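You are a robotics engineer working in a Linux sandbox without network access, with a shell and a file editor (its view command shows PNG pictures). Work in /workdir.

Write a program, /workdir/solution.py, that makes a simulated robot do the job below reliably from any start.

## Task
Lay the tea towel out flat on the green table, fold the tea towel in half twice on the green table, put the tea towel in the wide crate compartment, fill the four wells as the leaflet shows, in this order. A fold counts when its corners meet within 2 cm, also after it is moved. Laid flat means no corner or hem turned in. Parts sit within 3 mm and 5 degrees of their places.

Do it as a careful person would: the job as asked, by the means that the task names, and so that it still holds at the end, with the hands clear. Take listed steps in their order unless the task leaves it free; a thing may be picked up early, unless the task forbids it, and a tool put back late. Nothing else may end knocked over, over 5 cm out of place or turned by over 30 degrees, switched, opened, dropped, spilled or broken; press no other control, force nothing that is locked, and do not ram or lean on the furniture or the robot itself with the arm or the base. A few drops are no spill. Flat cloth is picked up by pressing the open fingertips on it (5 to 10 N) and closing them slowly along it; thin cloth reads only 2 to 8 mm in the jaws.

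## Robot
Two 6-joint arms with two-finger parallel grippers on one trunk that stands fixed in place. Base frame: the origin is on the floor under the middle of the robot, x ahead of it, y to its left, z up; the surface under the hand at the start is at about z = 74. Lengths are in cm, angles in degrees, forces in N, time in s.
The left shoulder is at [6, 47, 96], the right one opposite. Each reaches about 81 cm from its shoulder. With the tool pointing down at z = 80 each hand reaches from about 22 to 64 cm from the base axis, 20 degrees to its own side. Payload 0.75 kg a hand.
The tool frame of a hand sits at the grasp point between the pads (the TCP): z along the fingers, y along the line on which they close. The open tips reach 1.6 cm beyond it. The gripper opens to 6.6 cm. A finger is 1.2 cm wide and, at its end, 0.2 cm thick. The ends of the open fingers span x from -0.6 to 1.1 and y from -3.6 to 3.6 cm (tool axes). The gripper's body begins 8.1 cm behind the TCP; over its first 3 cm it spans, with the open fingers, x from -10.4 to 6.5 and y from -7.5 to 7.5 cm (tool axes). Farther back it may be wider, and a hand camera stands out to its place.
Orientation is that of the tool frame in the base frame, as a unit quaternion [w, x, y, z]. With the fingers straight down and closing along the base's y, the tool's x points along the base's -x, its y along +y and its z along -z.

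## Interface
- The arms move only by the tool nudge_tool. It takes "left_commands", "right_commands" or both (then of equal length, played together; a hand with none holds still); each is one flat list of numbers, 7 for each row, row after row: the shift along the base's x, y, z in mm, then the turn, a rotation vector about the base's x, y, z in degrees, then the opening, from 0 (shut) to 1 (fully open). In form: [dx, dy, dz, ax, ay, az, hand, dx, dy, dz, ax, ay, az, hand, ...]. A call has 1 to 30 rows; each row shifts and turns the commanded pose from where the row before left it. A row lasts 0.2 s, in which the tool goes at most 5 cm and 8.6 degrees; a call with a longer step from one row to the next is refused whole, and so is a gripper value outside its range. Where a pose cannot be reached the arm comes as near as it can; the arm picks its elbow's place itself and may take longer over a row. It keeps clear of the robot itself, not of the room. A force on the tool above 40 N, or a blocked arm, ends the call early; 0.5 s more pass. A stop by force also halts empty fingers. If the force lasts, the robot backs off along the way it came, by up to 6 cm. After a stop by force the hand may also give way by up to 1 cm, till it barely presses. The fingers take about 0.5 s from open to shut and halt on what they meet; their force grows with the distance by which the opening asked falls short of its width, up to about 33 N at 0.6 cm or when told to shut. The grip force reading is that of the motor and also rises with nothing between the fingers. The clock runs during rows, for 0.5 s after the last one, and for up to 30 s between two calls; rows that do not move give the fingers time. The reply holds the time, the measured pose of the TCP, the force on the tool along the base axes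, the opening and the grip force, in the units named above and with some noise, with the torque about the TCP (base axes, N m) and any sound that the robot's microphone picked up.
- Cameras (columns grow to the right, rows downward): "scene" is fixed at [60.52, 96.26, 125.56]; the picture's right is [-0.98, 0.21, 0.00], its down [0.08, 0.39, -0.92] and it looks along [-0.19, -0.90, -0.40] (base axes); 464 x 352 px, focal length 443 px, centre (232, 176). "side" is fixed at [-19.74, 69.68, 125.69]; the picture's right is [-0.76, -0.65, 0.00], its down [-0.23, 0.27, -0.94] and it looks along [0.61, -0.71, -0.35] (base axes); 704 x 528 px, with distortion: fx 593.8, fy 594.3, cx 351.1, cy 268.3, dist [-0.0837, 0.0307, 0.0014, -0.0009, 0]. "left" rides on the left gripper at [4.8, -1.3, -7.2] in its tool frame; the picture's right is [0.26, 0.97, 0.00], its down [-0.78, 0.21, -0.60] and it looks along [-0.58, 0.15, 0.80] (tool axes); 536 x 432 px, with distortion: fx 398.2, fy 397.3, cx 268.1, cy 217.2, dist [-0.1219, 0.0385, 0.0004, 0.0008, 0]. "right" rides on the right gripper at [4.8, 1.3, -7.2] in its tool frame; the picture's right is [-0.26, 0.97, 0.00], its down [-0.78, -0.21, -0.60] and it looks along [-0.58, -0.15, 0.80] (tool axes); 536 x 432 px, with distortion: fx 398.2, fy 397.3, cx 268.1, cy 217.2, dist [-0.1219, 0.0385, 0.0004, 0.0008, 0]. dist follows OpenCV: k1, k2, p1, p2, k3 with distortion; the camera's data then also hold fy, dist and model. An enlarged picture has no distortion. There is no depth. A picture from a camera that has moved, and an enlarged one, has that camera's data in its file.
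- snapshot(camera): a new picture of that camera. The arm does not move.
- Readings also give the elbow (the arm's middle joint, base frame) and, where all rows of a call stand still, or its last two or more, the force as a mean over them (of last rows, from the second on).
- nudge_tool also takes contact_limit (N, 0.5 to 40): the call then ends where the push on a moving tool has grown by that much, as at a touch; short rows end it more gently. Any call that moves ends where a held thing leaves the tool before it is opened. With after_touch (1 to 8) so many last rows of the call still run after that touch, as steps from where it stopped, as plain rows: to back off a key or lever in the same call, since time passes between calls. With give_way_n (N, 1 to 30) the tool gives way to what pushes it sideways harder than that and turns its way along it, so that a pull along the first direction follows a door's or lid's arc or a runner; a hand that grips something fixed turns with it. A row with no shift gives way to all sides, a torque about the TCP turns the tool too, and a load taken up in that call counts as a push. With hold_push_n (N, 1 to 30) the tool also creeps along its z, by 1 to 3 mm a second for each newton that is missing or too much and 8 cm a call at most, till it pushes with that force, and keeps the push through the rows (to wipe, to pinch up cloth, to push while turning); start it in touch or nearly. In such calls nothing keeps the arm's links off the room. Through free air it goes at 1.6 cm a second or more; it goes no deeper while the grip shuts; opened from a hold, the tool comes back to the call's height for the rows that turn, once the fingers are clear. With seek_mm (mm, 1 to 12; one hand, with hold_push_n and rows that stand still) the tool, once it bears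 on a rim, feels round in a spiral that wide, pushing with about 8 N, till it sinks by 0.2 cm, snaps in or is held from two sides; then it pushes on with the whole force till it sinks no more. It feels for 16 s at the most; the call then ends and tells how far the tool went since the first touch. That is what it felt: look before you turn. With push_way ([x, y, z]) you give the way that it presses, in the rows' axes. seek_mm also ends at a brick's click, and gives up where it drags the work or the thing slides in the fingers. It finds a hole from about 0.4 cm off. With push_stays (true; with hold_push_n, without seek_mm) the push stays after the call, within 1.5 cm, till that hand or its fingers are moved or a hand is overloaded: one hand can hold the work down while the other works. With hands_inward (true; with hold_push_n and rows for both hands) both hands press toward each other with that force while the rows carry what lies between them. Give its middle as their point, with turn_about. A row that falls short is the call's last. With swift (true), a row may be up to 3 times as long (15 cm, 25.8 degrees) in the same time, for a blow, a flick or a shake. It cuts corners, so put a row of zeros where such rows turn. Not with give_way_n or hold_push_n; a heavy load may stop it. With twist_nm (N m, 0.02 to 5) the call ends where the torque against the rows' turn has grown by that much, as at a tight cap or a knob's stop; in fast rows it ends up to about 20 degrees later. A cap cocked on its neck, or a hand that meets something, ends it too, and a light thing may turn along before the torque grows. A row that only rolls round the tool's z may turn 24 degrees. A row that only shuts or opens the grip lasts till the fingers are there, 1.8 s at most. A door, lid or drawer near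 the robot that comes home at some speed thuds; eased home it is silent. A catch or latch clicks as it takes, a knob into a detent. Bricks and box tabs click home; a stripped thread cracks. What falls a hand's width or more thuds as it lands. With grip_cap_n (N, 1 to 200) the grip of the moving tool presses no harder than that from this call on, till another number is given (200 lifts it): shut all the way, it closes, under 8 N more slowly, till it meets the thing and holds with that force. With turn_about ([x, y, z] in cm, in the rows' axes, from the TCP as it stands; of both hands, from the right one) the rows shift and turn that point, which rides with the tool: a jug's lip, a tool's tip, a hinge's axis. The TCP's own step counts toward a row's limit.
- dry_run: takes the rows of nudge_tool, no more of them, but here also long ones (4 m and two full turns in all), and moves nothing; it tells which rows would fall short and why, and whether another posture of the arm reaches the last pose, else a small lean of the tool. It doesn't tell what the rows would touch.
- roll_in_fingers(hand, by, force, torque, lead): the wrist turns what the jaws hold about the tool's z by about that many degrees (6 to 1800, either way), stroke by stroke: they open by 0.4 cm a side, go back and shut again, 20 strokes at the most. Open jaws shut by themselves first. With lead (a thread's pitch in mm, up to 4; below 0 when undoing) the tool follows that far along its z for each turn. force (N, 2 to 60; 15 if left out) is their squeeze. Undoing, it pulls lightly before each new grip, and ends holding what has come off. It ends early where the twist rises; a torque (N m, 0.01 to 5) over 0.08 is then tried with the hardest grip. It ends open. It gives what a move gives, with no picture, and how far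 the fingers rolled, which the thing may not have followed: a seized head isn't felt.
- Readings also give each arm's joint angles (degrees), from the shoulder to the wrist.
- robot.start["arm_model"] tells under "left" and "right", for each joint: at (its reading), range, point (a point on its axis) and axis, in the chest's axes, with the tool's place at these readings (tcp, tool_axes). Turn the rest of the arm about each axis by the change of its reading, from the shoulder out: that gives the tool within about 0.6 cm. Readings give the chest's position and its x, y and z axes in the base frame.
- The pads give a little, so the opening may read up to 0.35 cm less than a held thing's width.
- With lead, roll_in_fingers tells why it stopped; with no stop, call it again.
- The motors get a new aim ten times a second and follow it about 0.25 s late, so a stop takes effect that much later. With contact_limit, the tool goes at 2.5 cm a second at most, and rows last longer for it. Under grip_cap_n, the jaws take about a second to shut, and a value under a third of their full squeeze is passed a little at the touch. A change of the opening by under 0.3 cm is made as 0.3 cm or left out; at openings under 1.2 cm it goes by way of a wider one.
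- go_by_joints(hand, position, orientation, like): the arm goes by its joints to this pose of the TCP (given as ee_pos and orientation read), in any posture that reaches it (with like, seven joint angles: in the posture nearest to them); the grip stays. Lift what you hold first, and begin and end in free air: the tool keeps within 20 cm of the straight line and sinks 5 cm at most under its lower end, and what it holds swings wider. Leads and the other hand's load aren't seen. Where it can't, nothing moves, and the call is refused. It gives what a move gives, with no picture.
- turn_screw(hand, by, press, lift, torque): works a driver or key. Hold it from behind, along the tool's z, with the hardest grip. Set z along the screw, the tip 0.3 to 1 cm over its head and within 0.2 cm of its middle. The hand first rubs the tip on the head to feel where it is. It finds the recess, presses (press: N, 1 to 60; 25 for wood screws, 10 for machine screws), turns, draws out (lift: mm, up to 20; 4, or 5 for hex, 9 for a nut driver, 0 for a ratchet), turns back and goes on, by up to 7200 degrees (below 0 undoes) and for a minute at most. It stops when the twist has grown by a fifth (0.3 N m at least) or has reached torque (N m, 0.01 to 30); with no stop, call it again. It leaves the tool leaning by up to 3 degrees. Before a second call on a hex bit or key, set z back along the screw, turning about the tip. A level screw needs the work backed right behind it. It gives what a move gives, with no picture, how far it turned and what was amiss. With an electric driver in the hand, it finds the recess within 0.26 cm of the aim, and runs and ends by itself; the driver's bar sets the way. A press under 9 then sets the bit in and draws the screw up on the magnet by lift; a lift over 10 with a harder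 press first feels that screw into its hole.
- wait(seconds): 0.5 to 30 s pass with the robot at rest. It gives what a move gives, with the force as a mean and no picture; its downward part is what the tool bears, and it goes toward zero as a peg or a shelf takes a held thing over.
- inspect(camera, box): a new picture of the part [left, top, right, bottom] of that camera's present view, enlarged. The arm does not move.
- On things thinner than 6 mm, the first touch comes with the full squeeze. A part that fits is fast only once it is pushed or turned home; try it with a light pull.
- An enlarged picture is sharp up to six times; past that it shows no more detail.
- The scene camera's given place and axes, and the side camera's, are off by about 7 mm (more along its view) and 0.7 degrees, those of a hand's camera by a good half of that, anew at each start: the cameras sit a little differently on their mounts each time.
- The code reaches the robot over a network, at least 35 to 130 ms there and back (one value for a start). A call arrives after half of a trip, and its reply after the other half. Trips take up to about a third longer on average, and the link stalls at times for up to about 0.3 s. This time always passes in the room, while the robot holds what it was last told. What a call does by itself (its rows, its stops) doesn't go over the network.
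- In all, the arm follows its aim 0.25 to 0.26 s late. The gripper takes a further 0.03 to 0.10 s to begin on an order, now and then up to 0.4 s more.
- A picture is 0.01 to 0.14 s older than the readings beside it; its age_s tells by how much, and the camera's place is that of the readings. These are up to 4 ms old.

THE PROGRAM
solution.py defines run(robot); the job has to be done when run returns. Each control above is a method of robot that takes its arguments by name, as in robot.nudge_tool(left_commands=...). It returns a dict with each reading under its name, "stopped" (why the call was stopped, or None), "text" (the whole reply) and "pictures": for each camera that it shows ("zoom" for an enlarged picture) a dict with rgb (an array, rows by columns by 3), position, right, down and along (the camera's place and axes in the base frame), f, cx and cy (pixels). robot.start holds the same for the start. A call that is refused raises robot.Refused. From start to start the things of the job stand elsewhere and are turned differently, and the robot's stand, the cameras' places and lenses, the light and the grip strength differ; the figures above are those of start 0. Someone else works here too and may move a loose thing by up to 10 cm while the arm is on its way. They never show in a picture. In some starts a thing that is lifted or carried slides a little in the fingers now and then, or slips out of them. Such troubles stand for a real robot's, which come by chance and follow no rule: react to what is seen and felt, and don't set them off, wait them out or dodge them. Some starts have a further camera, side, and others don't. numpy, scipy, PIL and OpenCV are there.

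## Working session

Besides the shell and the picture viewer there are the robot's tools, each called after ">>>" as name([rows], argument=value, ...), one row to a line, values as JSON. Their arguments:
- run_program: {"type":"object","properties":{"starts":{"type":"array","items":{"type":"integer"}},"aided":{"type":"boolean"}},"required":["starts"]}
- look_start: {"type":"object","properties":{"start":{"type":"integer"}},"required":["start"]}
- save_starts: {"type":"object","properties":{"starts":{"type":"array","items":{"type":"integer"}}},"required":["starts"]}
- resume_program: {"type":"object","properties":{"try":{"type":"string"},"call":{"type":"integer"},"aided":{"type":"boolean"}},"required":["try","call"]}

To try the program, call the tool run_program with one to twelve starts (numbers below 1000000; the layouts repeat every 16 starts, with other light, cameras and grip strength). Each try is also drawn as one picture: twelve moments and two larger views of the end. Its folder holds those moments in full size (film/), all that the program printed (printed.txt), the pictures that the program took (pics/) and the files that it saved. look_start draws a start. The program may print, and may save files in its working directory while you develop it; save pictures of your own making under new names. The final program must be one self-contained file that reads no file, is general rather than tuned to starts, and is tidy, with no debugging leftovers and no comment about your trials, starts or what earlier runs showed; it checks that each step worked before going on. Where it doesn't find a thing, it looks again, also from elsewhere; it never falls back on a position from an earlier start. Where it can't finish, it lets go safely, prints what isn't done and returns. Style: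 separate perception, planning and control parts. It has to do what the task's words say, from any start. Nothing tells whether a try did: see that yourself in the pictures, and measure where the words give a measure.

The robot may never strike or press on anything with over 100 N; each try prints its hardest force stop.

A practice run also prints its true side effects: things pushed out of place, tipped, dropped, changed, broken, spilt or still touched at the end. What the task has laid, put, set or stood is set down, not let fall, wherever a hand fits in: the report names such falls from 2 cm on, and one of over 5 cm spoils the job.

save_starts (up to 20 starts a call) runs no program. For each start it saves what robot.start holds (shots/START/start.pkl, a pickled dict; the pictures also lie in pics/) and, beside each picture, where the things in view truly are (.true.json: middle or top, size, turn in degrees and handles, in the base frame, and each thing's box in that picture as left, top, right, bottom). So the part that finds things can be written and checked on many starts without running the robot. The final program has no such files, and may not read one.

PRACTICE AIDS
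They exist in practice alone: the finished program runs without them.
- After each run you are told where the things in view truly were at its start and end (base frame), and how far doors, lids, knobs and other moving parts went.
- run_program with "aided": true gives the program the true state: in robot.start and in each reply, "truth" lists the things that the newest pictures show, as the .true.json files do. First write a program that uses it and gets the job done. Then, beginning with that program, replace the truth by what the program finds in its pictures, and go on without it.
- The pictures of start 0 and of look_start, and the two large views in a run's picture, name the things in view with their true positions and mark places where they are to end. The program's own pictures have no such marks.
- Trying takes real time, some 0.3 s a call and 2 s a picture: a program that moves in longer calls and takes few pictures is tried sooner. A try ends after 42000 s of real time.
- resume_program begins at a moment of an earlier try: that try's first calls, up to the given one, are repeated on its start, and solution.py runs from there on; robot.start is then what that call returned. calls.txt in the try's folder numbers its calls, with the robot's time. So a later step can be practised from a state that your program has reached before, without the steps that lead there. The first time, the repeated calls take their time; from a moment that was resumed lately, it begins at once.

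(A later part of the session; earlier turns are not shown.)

```bash
cd /workdir; ls; ls dev dev/src 2>/dev/null; wc -l dev/src/* src/* 2>/dev/null; cat dev/build.sh
```

```text
__pycache__
dev
pics
runs
shots
solution.py
src
start0
view
dev:
a1.py
a2.py
a3.py
a4.py
a5.py
an1.py
an2.py
build.sh
c0.py
c1.py
c2.py
c3.py
c4.py
c5.py
c6.py
c7.py
c8.py
cals.py
cals2.py
cc.py
chain.py
cl.py
cl2.py
cl3.py
cl4.py
cl5.py
cl6.py
cl7.py
cl8.py
core.py
crop.py
d2.pkl
devkit.py
e1.py
e10.py
e11.py
e12.py
e13.py
e14.py
e15.py
e16.py
e17.py
e2.py
e3.py
e4.py
e5.py
e6.py
e7.py
e8.py
e9.py
f_plan_old.py
fake.py
g_rig_old.py
h1.py
heaps.pkl
k1.py
last.py
lib0.py
log1.py
mkcal.py
mkheap.py
model.py
ov.py
p1.py
p2.py
p3.py
p4.py
p5.py
p6.py
p7.py
sh.py
show.py
slips.py
st.py
t0.py
t1.py
t10.py
t2.py
t3.py
t4.py
t5.py
t6.py
t7.py
t8.py
t9.py
tags.py
tools.py
v20.py
wall.sh
wlog.py
world.py
  184 src/a_base.py
  179 src/b_view.py
  281 src/c_things.py
  137 src/d_towel.py
  467 src/f_plan.py
  243 src/g_rig.py
  495 src/h_job.py
 1986 total
#!/bin/bash
# usage: build.sh [extra files]; concatenates the parts into solution.py
cd /workdir; cat src/[a-y]_*.py > dev/core.py; cat dev/core.py "$@" > solution.py; python3 -m py_compile solution.py
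```

```bash
cd /workdir; cat src/a_base.py src/b_view.py
```

```text
"""Flatten and fold a tea towel, lay it in the gift crate and fill the crate's four wells.

Lengths are in cm and angles in degrees, in the robot's base frame.  The file has five
parts: geometry, perception, planning, control, and the steps of the job.
"""
import contextlib
import itertools
import math
from collections import namedtuple
from functools import cached_property, partial

import cv2
import numpy as np
from scipy import ndimage
from scipy.optimize import least_squares
from scipy.spatial.transform import Rotation

HANDS = ("left", "right")
SIDE = {"left": 1, "right": -1}
TABLE_Z = 74.0
JAW_SPAN = 6.6
TIP_REACH = 1.6


class Failure(Exception):
    """A step cannot be done."""


# ======================================================================================
# Geometry
# ======================================================================================

Pose = namedtuple("Pose", "p R")
UP = np.array([0.0, 0.0, 1.0])
TOOL_DOWN = np.diag([-1.0, 1.0, -1.0])


def unit(v):
    v = np.asarray(v, float)
    return v / (np.linalg.norm(v, axis=-1, keepdims=True) + 1e-12)


def norm(v):
    return np.linalg.norm(v, axis=-1)


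def rot(axis, angle):
    """The turn about axis 0, 1 or 2."""
    c, s = math.cos(math.radians(angle)), math.sin(math.radians(angle))
    i, j = (axis + 1) % 3, (axis + 2) % 3
    R = np.eye(3)
    R[i, i], R[i, j], R[j, i], R[j, j] = c, -s, s, c
    return R


def turn_matrix(vector):
    return cv2.Rodrigues(np.radians(np.asarray(vector, float)))[0]


def turn_vector(R):
    return np.degrees(Rotation.from_matrix(R).as_rotvec())


def tool_axes(yaw=0.0, pitch=0.0, roll=0.0):
    """Fingers down and the camera facing along yaw; pitch leans the fingers that way."""
    return rot(2, yaw) @ rot(1, -pitch) @ rot(0, roll) @ TOOL_DOWN


def heading(v):
    return math.degrees(math.atan2(v[1], v[0]))


def along(angle):
    return np.array([math.cos(math.radians(angle)), math.sin(math.radians(angle))])


def across(v):
    return np.stack([-v[..., 1], v[..., 0]], -1)


def wrap(angle, period=360.0):
    return (angle + period / 2) % period - period / 2


def at_height(xy, z):
    xy = np.asarray(xy, float)[..., :2]
    return np.concatenate([xy, np.broadcast_to(z, xy.shape[:-1])[..., None]], -1)


def blend(a, b, share):
    return Pose(a.p + (b.p - a.p) * share, turn_matrix(turn_vector(b.R @ a.R.T) * share) @ a.R)


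def pose_gap(a, b, length, angle):
    """How many steps of that length and angle lie between two poses."""
    return max(norm(b.p - a.p) / length, norm(turn_vector(b.R @ a.R.T)) / angle)


def raised(pose, height):
    return Pose(pose.p + UP * height, pose.R)


def drawn_back(pose, way):
    return Pose(pose.p - pose.R[:, 2] * way, pose.R)


class Arm:
    """One arm's kinematics, and how its true posture differs from the motors' readings."""

    JOINTS = [0, 1, 3, 4, 5, 6]
    FLANGE_TO_TOOL = np.array([[0.0, 0.0, 1.0], [0.0, 1.0, 0.0], [-1.0, 0.0, 0.0]])
    UPPER, ELBOW_CRANK, FOREARM, HAND = 30.594, 11.31, 30.0, 19.97
    FRICTION = np.array([0.30, 0.25, 0.28, 0.14, 0.08, 0.30])
    SOFTNESS = np.array([0.0, 0.18, 0.17, 1.1, 0.9, 0.0])
    # Joint offsets, the camera's turn and shift on its mount, and three joints' scale errors.
    ERROR_SPREAD = np.array([1.0, 1.0, 1.0, 2.5, 2.5, 2.5] + [0.35] * 3 + [0.3] * 3 + [0.25] * 3)

    def __init__(self, hand, start):
        model = start["arm_model"][hand]
        self.hand = hand
        self.shoulder = np.add(model["point"][1], np.round(start["chest position"], 1))
        self.sign = np.array([-1.0, 1, 1, -1, 1, -1]) if hand == "left" else np.ones(6)
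        self.low, self.high = np.array(model["range"], float)[self.JOINTS].T
        self.errors = np.zeros(len(self.ERROR_SPREAD))

    def links(self, q):
        """The axes of waist, forearm, wrist and flange, and the places of elbow and wrist."""
        q = q * self.sign
        waist = rot(2, q[0])
        elbow = self.shoulder + waist @ rot(1, q[1] + self.ELBOW_CRANK)[:, 2] * self.UPPER
        forearm = waist @ rot(1, q[1] + q[2] - 90)
        wrist = forearm @ rot(0, q[3])
        flange = wrist @ rot(1, q[4]) @ rot(0, q[5])
        return waist, forearm, wrist, flange, elbow, elbow + forearm[:, 0] * self.FOREARM

    def forward(self, q):
        flange, _, wrist = self.links(q)[3:]
        return Pose(wrist + flange[:, 0] * self.HAND, flange @ self.FLANGE_TO_TOOL)

    def inverse(self, pose, margin=0.0):
        """The elbow-up joint angles for a pose, or None if they lack this much room."""
        w = pose.p - pose.R[:, 2] * self.HAND - self.shoulder
        d = norm(w)
        if not 12.0 < d < self.UPPER + self.FOREARM - 0.02:
            return None
        lift = math.acos((self.UPPER ** 2 + d * d - self.FOREARM ** 2) / (2 * self.UPPER * d))
        bend = math.acos((self.UPPER ** 2 + self.FOREARM ** 2 - d * d) / (2 * self.UPPER * self.FOREARM))
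        q1 = heading(w)
        q2 = math.degrees(math.atan2(math.hypot(w[0], w[1]), w[2]) - lift) - self.ELBOW_CRANK
        q3 = 180 - math.degrees(bend) + self.ELBOW_CRANK
        N = (rot(2, q1) @ rot(1, q2 + q3 - 90)).T @ pose.R @ self.FLANGE_TO_TOOL.T
        wrist = np.degrees([math.atan2(N[1, 0], -N[2, 0]), math.acos(np.clip(N[0, 0], -1, 1)),
                            math.atan2(N[0, 1], N[0, 2])])
        q = np.r_[q1, q2, q3, wrist] * self.sign
        return q if self.room(q) >= margin else None

    def room(self, q):
        """How far the joints are from their ends, a straight elbow and a straight wrist."""
        return min((q - self.low).min(), (self.high - q).min(),
                   (q[2] - self.ELBOW_CRANK - 18) / 2, q[4] - 8)

    def offset(self, q, errors=None):
        """True joint angles less their readings."""
        errors = self.errors if errors is None else errors
        scale = np.zeros(6)
        scale[[1, 2, 4]] = errors[12:15] * np.radians(q[[1, 2, 4]] - [20, 80, 80])
        return errors[:6] + scale

    def rest_error(self, q, direction, push=0.0):
        """How far each joint stops from its aim after moving in the given direction."""
        sag = self.sag(q, push)
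        return sag - direction * (self.FRICTION + 0.35 * abs(sag))

    def sag(self, q, push=0.0):
        """How far each joint bends from its aim, with the fingertips pushing down by so many N."""
        waist, forearm, wrist, flange, elbow, centre = self.links(q)
        masses = [((self.shoulder + elbow) / 2, 0.8), ((elbow + centre) / 2, 0.75),
                  (centre + flange[:, 0] * 8 + flange[:, 2] * 1.5, 0.7),
                  (centre + flange[:, 0] * (self.HAND + TIP_REACH), -push / 9.81)]
        axes = [(self.shoulder, waist[:, 1], 0), (elbow, waist[:, 1], 1),
                (centre, forearm[:, 0], 2), (centre, wrist[:, 1], 2)]
        moments = [sum(kg * 0.0981 * ((c[0] - o[0]) * a[1] - (c[1] - o[1]) * a[0]) for c, kg in masses[i:])
                   for o, a, i in axes]
        return np.r_[0.0, moments, 0.0] * self.sign * self.SOFTNESS


# ======================================================================================
# Perception: pictures and self-calibration
# ======================================================================================

# Ranges of log(red / green) and log(blue / green), both taken against the table's own.
COLOURS = {
    "table": (-0.15, 0.085, -0.11, 0.11), "cloth": (0.085, 2.0, -0.03, 0.6), "red": (0.48, 2.0, 0.08, 0.6),
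    "wood": (0.2, 0.7, -0.5, -0.03), "gold": (0.15, 0.62, -2.0, -0.5), "lilac": (0.17, 0.42, 0.31, 0.7),
    "blue": (-0.8, 0.0, 0.3, 1.2), "amber": (0.56, 1.5, -1.0, -0.15),
}


def disc(radius):
    return cv2.getStructuringElement(cv2.MORPH_ELLIPSE, (2 * radius + 1, 2 * radius + 1))


def grown(mask, radius):
    return cv2.dilate(mask.astype(np.uint8), disc(radius)) > 0


def shrunk(mask, radius):
    return cv2.erode(mask.astype(np.uint8), disc(radius)) > 0


class View:
    """A hand camera's picture; its place follows the arm's latest calibration."""

    def __init__(self, picture, arm, q, opening):
        self.arm, self.q, self.opening = arm, q, opening
        self.rgb = np.ascontiguousarray(picture["rgb"], np.uint8)
        self.size = np.array(self.rgb.shape[1::-1])
        self.focal = np.array([picture["f"], picture.get("fy", picture["f"])])
        self.centre = np.array([picture["cx"], picture["cy"]])
        self.dist = np.array(picture.get("dist", np.zeros(5)), float)
        tool = arm.forward(q)
        axes = Rotation.from_matrix(np.array([picture[k] for k in ("right", "down", "along")]).T).as_matrix()
        self.mount = Pose(tool.R.T @ (picture["position"] - tool.p), tool.R.T @ axes)
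        self.cached = (None, None)
        self.masks = {}

    def camera_with(self, errors):
        tool = self.arm.forward(self.q + self.arm.offset(self.q, errors))
        return Pose(tool.p + tool.R @ (self.mount.p + errors[9:12]), tool.R @ turn_matrix(errors[6:9]) @ self.mount.R)

    @property
    def camera(self):
        if self.cached[0] is not self.arm.errors:
            self.cached = (self.arm.errors, self.camera_with(self.arm.errors))
        return self.cached[1]

    def project(self, points, camera=None):
        """Pixels of points; those far outside the view land far outside the picture."""
        camera = camera or self.camera
        local = (points - camera.p) @ camera.R
        xy = np.clip(local[..., :2] / np.maximum(local[..., 2:], 1e-3), -3, 3)
        x, y = xy[..., 0], xy[..., 1]
        k1, k2, p1, p2, _ = self.dist
        r2 = x * x + y * y
        radial = 1 + k1 * r2 + k2 * r2 * r2
        bent = np.stack([x * radial + 2 * p1 * x * y + p2 * (r2 + 2 * x * x),
                         y * radial + 2 * p2 * x * y + p1 * (r2 + 2 * y * y)], -1)
        return bent * self.focal + self.centre

    def local_rays(self, uv):
        K = np.array([[self.focal[0], 0, self.centre[0]], [0, self.focal[1], self.centre[1]], [0, 0, 1]])
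        xy = cv2.undistortPoints(np.asarray(uv, float).reshape(-1, 1, 2), K, self.dist).reshape(-1, 2)
        return unit(at_height(xy, 1.0))

    def inside(self, uv, border=2):
        return ((uv >= border) & (uv <= self.size - 1 - border)).all(-1)

    @cached_property
    def smooth(self):
        return cv2.GaussianBlur(self.rgb.astype(np.float32), (0, 0), 0.8)

    @cached_property
    def fingers(self):
        """The pixels that the hand's own fingers hide."""
        dark = shrunk(self.smooth.max(2) < 70, 2)
        labels = cv2.connectedComponents(dark.astype(np.uint8))[1]
        keep = [k for k in np.unique(np.r_[labels[-1], labels[150:, 0], labels[150:, -1]]) if k]
        return grown(np.isin(labels, keep), 7)

    @cached_property
    def tint(self):
        """Each pixel's hue and brightness against the table's."""
        rgb = self.smooth + 4
        hue = np.log(rgb[..., [0, 2]] / rgb[..., 1:2])
        green = (hue[..., 0] < -0.11) & (hue[..., 1] < -0.08) & (rgb[..., 1] > 70) & (rgb[..., 1] < 250)
        if green.mean() < 0.02:
            return hue + [0.19, 0.23], rgb.max(2) / 170
        return hue - np.median(hue[green], axis=0), rgb.max(2) / np.median(rgb[green, 1])

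    def mask(self, colour):
        """The pixels of that colour."""
        if colour not in self.masks:
            (hue, light), (a0, a1, b0, b1) = self.tint, COLOURS[colour]
            found = (hue[..., 0] > a0) & (hue[..., 0] < a1) & (hue[..., 1] > b0) & (hue[..., 1] < b1)
            found &= light > {"table": 0.45, "cloth": 0.55, "lilac": 0.5}.get(colour, 0.2)
            if colour == "lilac":
                found &= self.smooth[..., 2] > self.smooth[..., 1] + 12
            self.masks[colour] = cv2.medianBlur(found.astype(np.uint8), 3) > 0
        return self.masks[colour]

    def share(self, colour, uv):
        """How much of that colour there is at a grid of pixels."""
        return cv2.remap(self.mask(colour).astype(np.float32), uv.astype(np.float32), None, cv2.INTER_LINEAR)

    @cached_property
    def rim(self):
        """Where the bare table ends in the picture, as points on the plane at distance 1."""
        table = self.mask("table")
        uv = np.argwhere(table & ~shrunk(table, 1) & ~self.fingers)[:, ::-1]
        rays = self.local_rays(uv) if len(uv) else np.zeros((0, 3))
        return rays[:, :2] / rays[:, 2:]

    @cached_property
    def features(self):
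        """Lines of sight, descriptors and weights of the picture's keypoints."""
        sift = cv2.SIFT_create(900, contrastThreshold=0.012, enable_precise_upscale=True)
        points, descriptors = sift.detectAndCompute(cv2.cvtColor(self.rgb, cv2.COLOR_RGB2GRAY),
                                                    (~self.fingers).astype(np.uint8))
        if len(points) < 2:
            return None
        return (self.local_rays([k.pt for k in points]), np.sqrt(descriptors / descriptors.sum(1, keepdims=True)),
                1 / np.hypot(1, np.array([k.size for k in points]) / 6))


class Matches:
    """Keypoints seen in two pictures each: their lines of sight have to meet."""

    def __init__(self, views):
        self.views = [v for v in views if v.features]
        rows = []
        for (a, first), (b, second) in itertools.combinations(enumerate(self.views), 2):
            likeness = first.features[1] @ second.features[1].T
            best = likeness.argmax(1)
            gaps = np.sqrt(np.maximum(2 - 2 * np.partition(likeness, -2, axis=1)[:, -2:], 1e-9))
            i = np.flatnonzero((likeness.argmax(0)[best] == np.arange(len(best))) & (gaps[:, 1] < 0.75 * gaps[:, 0]))
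            if len(i) >= 8:
                weight = np.minimum(first.features[2][i], second.features[2][best[i]]) * min(1.0, (60 / len(i)) ** 0.5)
                rows.append(np.c_[np.tile([a, b], (len(i), 1)), first.features[0][i], second.features[0][best[i]], weight])
        table = np.vstack(rows) if rows else np.zeros((0, 9))
        self.first, self.second = table[:, :2].T.astype(int)
        self.rays, self.weight = (table[:, 2:5], table[:, 5:8]), table[:, 8]

    def misses(self, cameras):
        """By how many pixels each pair of lines of sight misses."""
        p, R = (np.array(part) for part in zip(*(cameras[v] for v in self.views)))
        a = np.einsum("nij,nj->ni", R[self.first], self.rays[0])
        b = np.einsum("nij,nj->ni", R[self.second], self.rays[1])
        base = p[self.second] - p[self.first]
        spread = np.sqrt((np.cross(a, base) ** 2).sum(1) + (np.cross(b, base) ** 2).sum(1) + 1e-9)
        return (np.cross(a, b) * base).sum(1) / spread * 400


def robust_step(residuals, x, scale, spread, mean=0.0):
    """One Gauss-Newton step on residuals(x) -> (misses, weights), with a prior on x."""
    r, weight = residuals(x)
    J = np.array([(residuals(x + 1e-3 * e)[0] - r) / 1e-3 for e in np.eye(len(x))]).T
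    W = (weight / scale / (1 + (r / scale) ** 2)) ** 2
    information = J.T @ (J * W[:, None]) + np.diag(1 / spread ** 2)
    return x - np.linalg.solve(information, J.T @ (W * r) + (x - mean) / spread ** 2), information


def calibrate_by_features(arms, matches):
    """Set the arms' errors so that the matches fit; returns the share that does."""
    def residuals(x):
        errors = dict(zip(HANDS, np.split(x, 2)))
        return matches.misses({v: v.camera_with(errors[v.arm.hand]) for v in matches.views}), matches.weight / 2

    x = np.concatenate([arms[h].errors for h in HANDS])
    for scale in np.repeat([20, 8, 3, 1.2, 0.6], 3):
        x = robust_step(residuals, x, scale, np.tile(Arm.ERROR_SPREAD, 2))[0]
    for hand, errors in zip(HANDS, np.split(x, 2)):
        arms[hand].errors = errors
    return np.mean(abs(residuals(x)[0]) < 1.2)
```

```bash
cd /workdir; cat src/c_things.py src/d_towel.py
```

```text
# ======================================================================================
# Perception: table, crate, leaflet and items
# ======================================================================================

class TopView:
    """A grid on a level plane, and what the views show at each of its cells."""

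    def __init__(self, views, low, high, cell, z=TABLE_Z + 0.1):
        self.low, self.cell = np.asarray(low, float), cell
        self.xy = np.dstack(np.meshgrid(*(np.arange(a, b, cell) for a, b in zip(low, high)), indexing="ij"))
        self.points = at_height(self.xy, z)
        self.pixels = {view: view.project(self.points) for view in views}

    def count(self, colour):
        """In how many of the views each cell has that colour."""
        return sum(np.round(view.share(colour, uv)) for view, uv in self.pixels.items())

    @cached_property
    def bare(self):
        return self.count("table") > 0

    def at(self, mask, xy):
        return ndimage.map_coordinates(mask.astype(np.uint8), ((xy - self.low) / self.cell).T, order=0, mode="nearest") > 0

    def best(self, scores):
        return self.xy[np.unravel_index(scores.argmax(), scores.shape)]

    def outside(self, blocks, margin):
        return np.all([block.distance(self.points) > margin for block in blocks], axis=0)

    def patch(self, mask, weight=1.0):
        """The connected part of a mask that weighs most, without its whiskers."""
        radius = max(1, round(0.3 / self.cell))
        labels, count = ndimage.label(grown(shrunk(mask, radius), radius + 1) & mask)
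        if count == 0:
            raise Failure("a thing is not in sight")
        return labels == 1 + np.argmax(ndimage.sum(mask * weight, labels, range(1, count + 1)))


def box_points(x, y, z):
    return np.array(list(itertools.product((-x / 2, x / 2), (-y / 2, y / 2), (-z / 2, z / 2))))


def ring_points(*rings):
    return np.array([[*along(angle) * radius, z] for radius, z in rings for angle in range(0, 360, 15)])


class Solid:
    """A thing of known shape, made of convex parts, that is placed by its outline against the table."""

    def __init__(self, *parts):
        self.parts, self.points = parts, np.vstack(parts)

    def resting(self, xy, yaw, tilt=np.eye(3)):
        return Pose(at_height(xy, TABLE_Z - (self.points @ tilt[2]).min()), rot(2, yaw) @ tilt)

    def misses(self, pose, view, rim):
        """How many pixels the rim points lie outside the outline."""
        gaps = []
        for part in self.parts:
            local = (pose.p + part @ pose.R.T - view.camera.p) @ view.camera.R
            hull = cv2.convexHull((local[:, :2] / np.maximum(local[:, 2:], 1.0)).astype(np.float32))[:, 0].astype(float)
            normals = -across(unit(np.roll(hull, -1, 0) - hull))
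            gaps.append((rim @ normals.T - (hull * normals).sum(1)).max(1))
        return np.min(gaps, axis=0) * view.focal[0] - 0.8

    def fit(self, views, pose, play=2.0):
        """Shift a pose by up to about play, and turn it about the vertical, to fit the views."""
        def moved(x):
            return Pose(pose.p + [x[0], x[1], 0], rot(2, x[2] * 10) @ pose.R)

        def residuals(x):
            return np.concatenate([self.misses(moved(x), view, rim) for view, rim in rims.items()]), 0.3

        x = np.zeros(3)
        for reach in (play, play / 2, play / 4, 0.25, 0.15):
            bands = {view: max(3.0, reach * view.focal[0] / norm(pose.p - view.camera.p)) for view in views}
            rims = {view: view.rim[abs(self.misses(moved(x), view, view.rim)) < band][::2] for view, band in bands.items()}
            for _ in range(2):
                x = robust_step(residuals, x, np.mean(list(bands.values())) / 3, np.array([play, play, 4.0]))[0]
        return moved(x)

    def silhouette(self, pose, view):
        mask = np.zeros(view.rgb.shape[:2], np.uint8)
        for part in self.parts:
            uv = view.project(pose.p + part @ pose.R.T)
            cv2.fillConvexPoly(mask, cv2.convexHull(np.round(uv).astype(np.int32)), 1)
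        return mask > 0

    def agreement(self, views, pose):
        """The share of the visible outline that has table outside it, less that with table inside."""
        outer, inner = [], []
        for view in views:
            mask, table = self.silhouette(pose, view), view.mask("table")
            outer.append(table[grown(mask, 4) & ~grown(mask, 2) & ~view.fingers])
            inner.append(table[shrunk(mask, 2) & ~shrunk(mask, 4) & ~view.fingers])
        outer, inner = np.concatenate(outer), np.concatenate(inner)
        return outer.sum() / (len(outer) + 20) - 2 * inner.sum() / (len(inner) + 1)


class Item(Solid):
    """A thing for a well: its colour, its well in the crate's axes, and where below its top it is held."""

    def __init__(self, name, colour, well, hold, *parts):
        super().__init__(*parts)
        self.name, self.colour, self.well, self.hold = name, colour, np.array(well), hold
        self.size = np.ptp(self.points, axis=0)
        self.round = len(self.points) > 8

    def coloured(self, views, pose):
        """How many pixels within the outline have the item's colour, per view."""
        return np.array([view.mask(self.colour)[self.silhouette(pose, view)].sum() for view in views])

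    def top_first(self, views, pose):
        """The pose, turned end for end if the gold lid is seen at its foot."""
        if self.colour != "gold":
            return pose
        lid = Solid(self.points[self.points[:, 2] > 0], self.points[self.points[:, 2] > 0] * [1, 1, 0.5])
        poses = pose, Pose(pose.p, pose.R @ rot(0, 180))
        return max(poses, key=lambda p: sum(view.mask("gold")[lid.silhouette(p, view)].sum() for view in views))

    def guess(self, views, xy, tilt, yaws):
        """The resting pose near a place that covers most of the item's colour and least of the table."""
        shifts = at_height(list(itertools.product(np.arange(-4, 4.1, 0.4), repeat=2)), 0.0)
        points = np.vstack([self.points[::1 + 2 * self.round] * share for share in (0.85, 0.6, 0.3)])
        options = []
        for pose in (self.resting(xy, yaw, tilt) for yaw in yaws):
            placed = pose.p + points @ pose.R.T + shifts[:, None]
            scores = sum(view.share(self.colour, uv) - 3 * view.share("table", uv)
                         for view in views for uv in [view.project(placed)]).sum(1)
            scores = ndimage.uniform_filter(scores.reshape(21, 21), 2).ravel()
            options.append((scores.max(), Pose(pose.p + shifts[scores.argmax()], pose.R)))
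        return [pose for _, pose in sorted(options, key=lambda option: -option[0])[:3]]

    def identify(self, views, xy):
        """The best pose near a place, standing or else lying, and its agreement with the views."""
        half_turn = range(0, 180, 20)
        postures = [(np.eye(3), [0] if self.round else half_turn),
                    (rot(0, 90), range(0, 360, 20) if len(self.parts) > 1 else half_turn)]
        postures += [] if self.round else [(rot(1, 90), half_turn)]
        best = (-math.inf, None)
        for tilt, yaws in postures:
            for pose in self.guess(views, xy, tilt, yaws) if best[0] < 0.85 else []:
                pose = self.fit(views, pose, 1.0)
                best = max(best, (self.agreement(views, pose) - 0.05 * (tilt[2, 2] < 1), pose), key=lambda b: b[0])
        return best

    def find(self, views, blocks, near, radius, enough):
        """The item's pose within a radius of a place, or None if no pose agrees enough with the views."""
        tops = [TopView(views, np.subtract(near[:2], radius), np.add(near[:2], radius), 0.5, TABLE_Z + z)
                for z in (0.8, 3.0, 5.2)]
        votes = sum(top.count(self.colour) * ~top.bare * top.outside(blocks, 0.5) for top in tops)
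        votes = ndimage.gaussian_filter(votes, 2) * (ndimage.uniform_filter(tops[0].bare.astype(float), 25) > 0.2)
        for _ in range(3):
            xy = tops[0].best(votes)
            counts = self.coloured(views, self.resting(xy, 0))
            best = [views[i] for i in np.argsort(-counts)[:4] if counts[i] > 20]
            score, pose = self.identify(best, xy) if best and votes.max() > 0.1 else (0, None)
            if score > enough:
                return self.top_first(best, pose)
            votes[norm(tops[0].xy - xy) < 5] = 0
        return None


# In the order of the leaflet's steps.
ITEMS = [
    Item("candle tin", "gold", (9.52, -10.6), 1.9, ring_points((2.72, -2.8), (2.75, 2.8))),
    Item("wax melt bar", "lilac", (2.54, -10.6), 2.6, box_points(5.0, 1.8, 7.5)),
    Item("matchbox", "blue", (-3.56, -10.6), 1.8, box_points(3.6, 1.5, 5.6)),
    Item("oil bottle", "amber", (-9.82, -10.6), 3.9, ring_points((1.6, -3.8), (1.6, 1.0), (0.9, 1.9)),
         ring_points((1.0, 1.8), (1.0, 3.8))),
]
CRATE_SIZE = np.array([28.0, 28.8, 3.6])
CRATE_FLOOR_Z = TABLE_Z + 0.5
COMPARTMENT, COMPARTMENT_SIZE = np.array([0.0, 3.5]), np.array([26.6, 20.4])
CRATE = Solid(box_points(*CRATE_SIZE))
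LEAFLET_SIZE = np.array([19.3, 42.0, 27.6])
LEAFLET = Solid(np.array([(x, y, z) for x, z in ((-9.65, -13.8), (9.65, -13.8), (0.0, 13.8)) for y in (-21, 21)]))


def find_left_edge(top):
    """The y at which the table ends on the left."""
    table = grown(shrunk(top.bare, 2), 2)
    rows = table[(top.xy[:, 0, 0] > 22) & (top.xy[:, 0, 0] < 60) & table.any(1)]
    if len(rows) == 0:
        raise Failure("the table's edge is not in sight")
    return float(np.percentile(top.xy[0, -1, 1] - rows[:, ::-1].argmax(1) * top.cell, 65))


def find_near_edge(top):
    """The x at which the table begins."""
    table = top.patch(top.bare)
    return float(np.percentile(top.xy[0, 0, 0] + table[:, table.any(0)].argmax(0) * top.cell, 30))


def find_crate(views, top):
    """The crate's pose; its wells lie along the side to the right."""
    wood = ndimage.uniform_filter(((top.count("wood") > 1) & ~top.bare).astype(float), CRATE_SIZE[:2] // top.cell)
    return refit_crate(views, CRATE.resting(top.best(wood), 0), 3.0)


def refit_crate(views, pose, play):
    views = [view for view in views if view.mask("wood").mean() > 0.08]
    if views:
        pose = CRATE.fit(views, pose, play)
        if CRATE.agreement(views, pose) > 0.3:
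            return pose
    raise Failure("the crate is not in sight")


def well_rim(item):
    """Points on the rim of an item's well in the crate's axes, and their outward directions."""
    half = item.size[1::-1] / 2 + 0.1
    if item.round:
        outward = np.array([along(angle) for angle in range(0, 360, 12)])
        points = outward * half
    else:
        outward = np.repeat([along(angle) for angle in range(0, 360, 90)], 8, axis=0)
        points = (outward + across(outward) * np.tile(np.linspace(-0.75, 0.75, 8), 4)[:, None]) * half
    return np.c_[at_height(points + item.well, CRATE_SIZE[2] / 2), at_height(outward, 0.0)]


def align_wells(view, crate, items):
    """Fit the crate to the rims of these items' empty wells; also gives the share of the rims that fits."""
    points, outward = np.hsplit(np.vstack([well_rim(item) for item in items]), 2)
    shade, pivot = np.log(view.smooth.sum(2) + 20), points.mean(0)

    def moved(x):
        R = rot(2, x[3]) @ crate.R
        return Pose(crate.p + x[:3] + (crate.R - R) @ pivot, R)

    def pixels(x, local):
        pose = moved(x)
        return view.project(pose.p + local @ pose.R.T).astype(np.float32)

    def residuals(x):
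        return ((pixels(x, points) - found) * normals).sum(1), clear / 3

    x = np.zeros(4)
    for reach in (0.6, 0.3, 0.15):
        uv = pixels(x, points[:, None] + outward[:, None] * np.linspace(-reach, reach, 31)[:, None])
        profile = cv2.remap(shade, uv, None, cv2.INTER_LINEAR)
        rise = profile[:, 4:] - profile[:, :-4]
        hidden = cv2.remap(view.fingers.astype(np.uint8), uv, None, cv2.INTER_NEAREST).any(1)
        clear = view.inside(uv).all(1) & ~hidden & (rise.max(1) > 0.1 * reach)
        found, normals = uv[np.arange(len(uv)), rise.argmax(1) + 2], unit(uv[:, -1] - uv[:, 0])
        for _ in range(3):
            x = robust_step(residuals, x, 6 * reach, np.array([0.6, 0.6, 0.3, 1.0]))[0]
    return moved(x), np.mean(clear & (abs(residuals(x)[0]) < 1.5))


def shows_seated(view, item, pose):
    """Whether the item's colour shows on what would stand out of its well, and hardly anywhere else."""
    points = pose.p + item.points @ pose.R.T
    above = at_height(points, np.maximum(points[:, 2], TABLE_Z + CRATE_SIZE[2]))
    outline = Solid(above).silhouette(Pose(np.zeros(3), np.eye(3)), view)
    colour = view.mask(item.colour)
    return colour[outline].mean() > 0.1 and colour[grown(outline, 40) & ~grown(outline, 10)].sum() < 0.3 * colour[outline].sum()


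def towel_in_crate(views, crate):
    """The area of cloth within the crate's wide compartment, and that on its walls."""
    centre = (crate.p + crate.R @ at_height(COMPARTMENT, 0.0))[:2]
    areas = []
    for z, inner, outer in ((CRATE_FLOOR_Z + 1.0, -99, 0.0), (TABLE_Z + CRATE_SIZE[2], 0.1, 0.7)):
        top = TopView(views, centre - 17, centre + 17, 0.2, z)
        beyond = (abs((top.xy - centre) @ crate.R[:2, :2]) - COMPARTMENT_SIZE / 2).max(-1)
        cloth = (top.count("cloth") > 0) & (top.count("wood") == 0) & ~top.bare
        areas.append((cloth & (beyond > inner) & (beyond < outer)).sum() * top.cell ** 2)
    return areas


def find_leaflet(views, top, crate):
    """The pose of the leaflet's stand, which is behind the crate."""
    x, y = top.xy[..., 0], top.xy[..., 1]
    paper = ~top.bare & (top.count("cloth") > 0) & (x > crate.p[0] + 14.5) & (x < crate.p[0] + 36) & (y < crate.p[1] + 40)
    cells = top.xy[top.patch(paper & (y > crate.p[1] - 27))]
    guess = np.percentile(cells[:, 0], 5) + LEAFLET_SIZE[0] / 2, np.percentile(cells[:, 1], 98) - LEAFLET_SIZE[1] / 2
    return LEAFLET.fit(views, LEAFLET.resting(guess, 0), 5.0)


# ======================================================================================
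# Perception: the towel
# ======================================================================================

TOWEL_LENGTH, TOWEL_WIDTH = 45.2, 31.2
# A corner's place, the direction of the hem that it is to be held by, and that of its other hem.
Corner = namedtuple("Corner", "p a b")
# A hem's corners by the hand that takes them, its length, and whether it is one of the long ones.
Hem = namedtuple("Hem", "corners length long")


def square_corner(p, a, inside):
    return Corner(p, a, across(a) * np.sign(across(a) @ inside))


class Quad:
    """Four corners: near right, far right, far left and near left."""

    def __init__(self, corners):
        self.corners = np.array(corners)
        self.centre = self.corners.mean(0)
        self.ends = {"right": self.corners[:2].mean(0), "left": self.corners[2:].mean(0)}
        self.leftward = unit(self.ends["left"] - self.ends["right"])
        self.away = -across(self.leftward)
        sides = norm(np.roll(self.corners, -1, 0) - self.corners)
        self.widths, self.lengths = sides[::2], sides[1::2]

    def misfit(self, length, width):
        return max(abs(self.lengths - length).max(), abs(self.widths - width).max())


class Towel:
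    """The outline of the cloth on the table, counter-clockwise in even steps."""

    STEP = 0.25

    def __init__(self, views, low, high, blocks):
        top = TopView(views, low, high, 0.15)
        red = top.count("red") > 0
        cloth = (top.count("cloth") > 0) & ~top.bare & top.outside(blocks, 0.3)
        cloth = ndimage.binary_fill_holes(shrunk(grown(top.patch(cloth, red), 3), 3))
        self.area, self.centre = cloth.sum() * top.cell ** 2, top.xy[cloth].mean(0)
        if (red & cloth).sum() * top.cell ** 2 < 6:
            raise Failure("the towel is not in sight")
        cells = max(cv2.findContours(cloth.astype(np.uint8), cv2.RETR_EXTERNAL, cv2.CHAIN_APPROX_NONE)[0], key=len)
        ring = ndimage.gaussian_filter1d(top.xy[cells[:, 0, 1], cells[:, 0, 0]], 1.5, axis=0, mode="wrap")
        way = np.r_[0, np.cumsum(norm(np.diff(ring, axis=0)))]
        self.points = np.array([np.interp(np.arange(0, way[-1], self.STEP), way, part) for part in ring.T]).T
        self.outward = -across(unit(self.ahead(0.75) - self.ahead(-0.75)))
        self.seen = top.at(top.bare, self.points + self.outward * 0.7)
        self.cut = (np.minimum(self.points - low, high - self.points) < 1.2).any(1)
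        self.striped = np.array([top.at(red, self.points - self.outward * depth) for depth in (0.8, 1.3, 1.8, 2.3)])

    def ahead(self, way):
        return np.roll(self.points, -round(way / self.STEP), axis=0)

    def unseen(self):
        """The middle of the longest stretch of the outline that no view shows, or None."""
        labels, count = ndimage.label(~self.seen & ~self.cut)
        longest = max((self.points[labels == k + 1] for k in range(count)), key=len, default=[])
        return longest.mean(0) if len(longest) * self.STEP > 3 else None

    def edge(self, p, way, inward, reach):
        """The straight edge that runs from near p along that way: a point on it, and its direction."""
        for band in (3.0, 1.0):
            local = (self.points - p) @ np.array([way, inward]).T
            on = self.seen & (local[:, 0] > 1) & (local[:, 0] < reach) & (abs(local[:, 1]) < band)
            on &= self.outward @ inward < -0.8
            if on.sum() * self.STEP > 2.5:
                fit = cv2.fitLine(self.points[on].astype(np.float32), cv2.DIST_L1, 0, 0.01, 0.01).ravel().astype(float)
                way = fit[:2] * np.sign(fit[:2] @ way)
                p, inward = fit[2:] + way * ((p - fit[2:]) @ way), square_corner(p, way, inward).b
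        return p, way

    def corner_near(self, guess, reach=11.0):
        """Where the edges meet that run roughly like a guessed corner's."""
        (p, a), (q, b) = self.edge(guess.p, guess.a, guess.b, reach), self.edge(guess.p, guess.b, guess.a, reach)
        if abs(a @ b) > 0.7:
            return guess
        return Corner(p + a * ((q - p) @ across(b)) / (a @ across(b)), a, b)

    def outermost(self, angle):
        """The corner that sticks out farthest along a heading."""
        p = self.points[self.seen][np.argmax(self.points[self.seen] @ along(angle))]
        corner = self.corner_near(Corner(p, along(angle + 135), along(angle - 135)))
        return corner if norm(corner.p - p) < 1.5 else corner._replace(p=p)

    @cached_property
    def quad(self):
        box = cv2.boxPoints(cv2.minAreaRect(self.points.astype(np.float32))).astype(float)
        box = np.array(sorted(box, key=lambda p: heading(p - box.mean(0))))
        box = max((np.roll(box, k, 0) for k in range(4)), key=lambda b: unit(b[3] - b[0])[1])
        return Quad([self.corner_near(Corner(p, unit(box[(i + 1) % 4] - p), unit(box[i - 1] - p))).p
                     for i, p in enumerate(box)])

    def raggedness(self):
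        """How far the outline strays from its four sides, or falls short of their corners."""
        ring = self.quad.corners.astype(np.float32)
        strays = max(abs(cv2.pointPolygonTest(ring, tuple(p), True)) for p in self.points[self.seen])
        return max(strays, norm(self.points[:, None] - ring).min(0).max())

    def measures(self, length, width, tolerance):
        """Whether the cloth lies as a rectangle of that size."""
        return self.quad.misfit(length, width) < tolerance and self.raggedness() < tolerance

    def corner_at(self, i, way):
        """The corner at a point of the outline, to be held by the hem that runs that way round."""
        a, b = (unit(self.ahead(side * 4.0)[i] - self.points[i]) for side in (way, -way))
        return Corner(self.points[i], *(along(heading(a + b) - 45 * side) for side in (way, -way)))

    def hems(self):
        """Stretches between two corners that look like a whole hem, each with its likeness.

        The stripes end on the short hems and run alongside the long ones.
        """
        before, after = unit(self.points - self.ahead(-2.5)), unit(self.ahead(2.5) - self.points)
        bend = np.degrees(np.arctan2((across(before) * after).sum(1), (before * after).sum(1))) * self.seen
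        tips = np.flatnonzero((bend == ndimage.maximum_filter1d(bend, 17, mode="wrap")) & (bend > 35))
        bordered = self.striped.any(0)
        for i, j in itertools.permutations(tips, 2):
            stretch = np.arange(i - 16, j + 16 + len(bend) * (j < i)) % len(bend)
            length, middle, beyond = (len(stretch) - 32) * self.STEP, stretch[28:-28], np.r_[stretch[:12], stretch[-12:]]
            if not 20 < length < 50:
                continue
            long = length > 37.5
            likeness = (min(bend[i], 90) + min(bend[j], 90) - max(0, abs(bend[middle]).max() - 30) / 2) / 45
            likeness -= abs(length - (TOWEL_LENGTH if long else TOWEL_WIDTH)) / 3
            if long:
                likeness += 8 * bordered[middle].mean() * (norm(self.points[i] - self.points[j]) / length) ** 2
            else:
                labels, count = ndimage.label(self.striped[0, middle])
                stripe_ends = sum(0.4 < (labels == k + 1).sum() * self.STEP < 2.4 for k in range(count))
                likeness += min(stripe_ends, 4) * 0.75 + 3 * bordered[beyond].mean()
            corners = sorted([self.corner_at(i, 1), self.corner_at(j, -1)], key=lambda corner: -corner.p[1])
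            yield likeness, Hem(dict(zip(HANDS, corners)), length, long)
```

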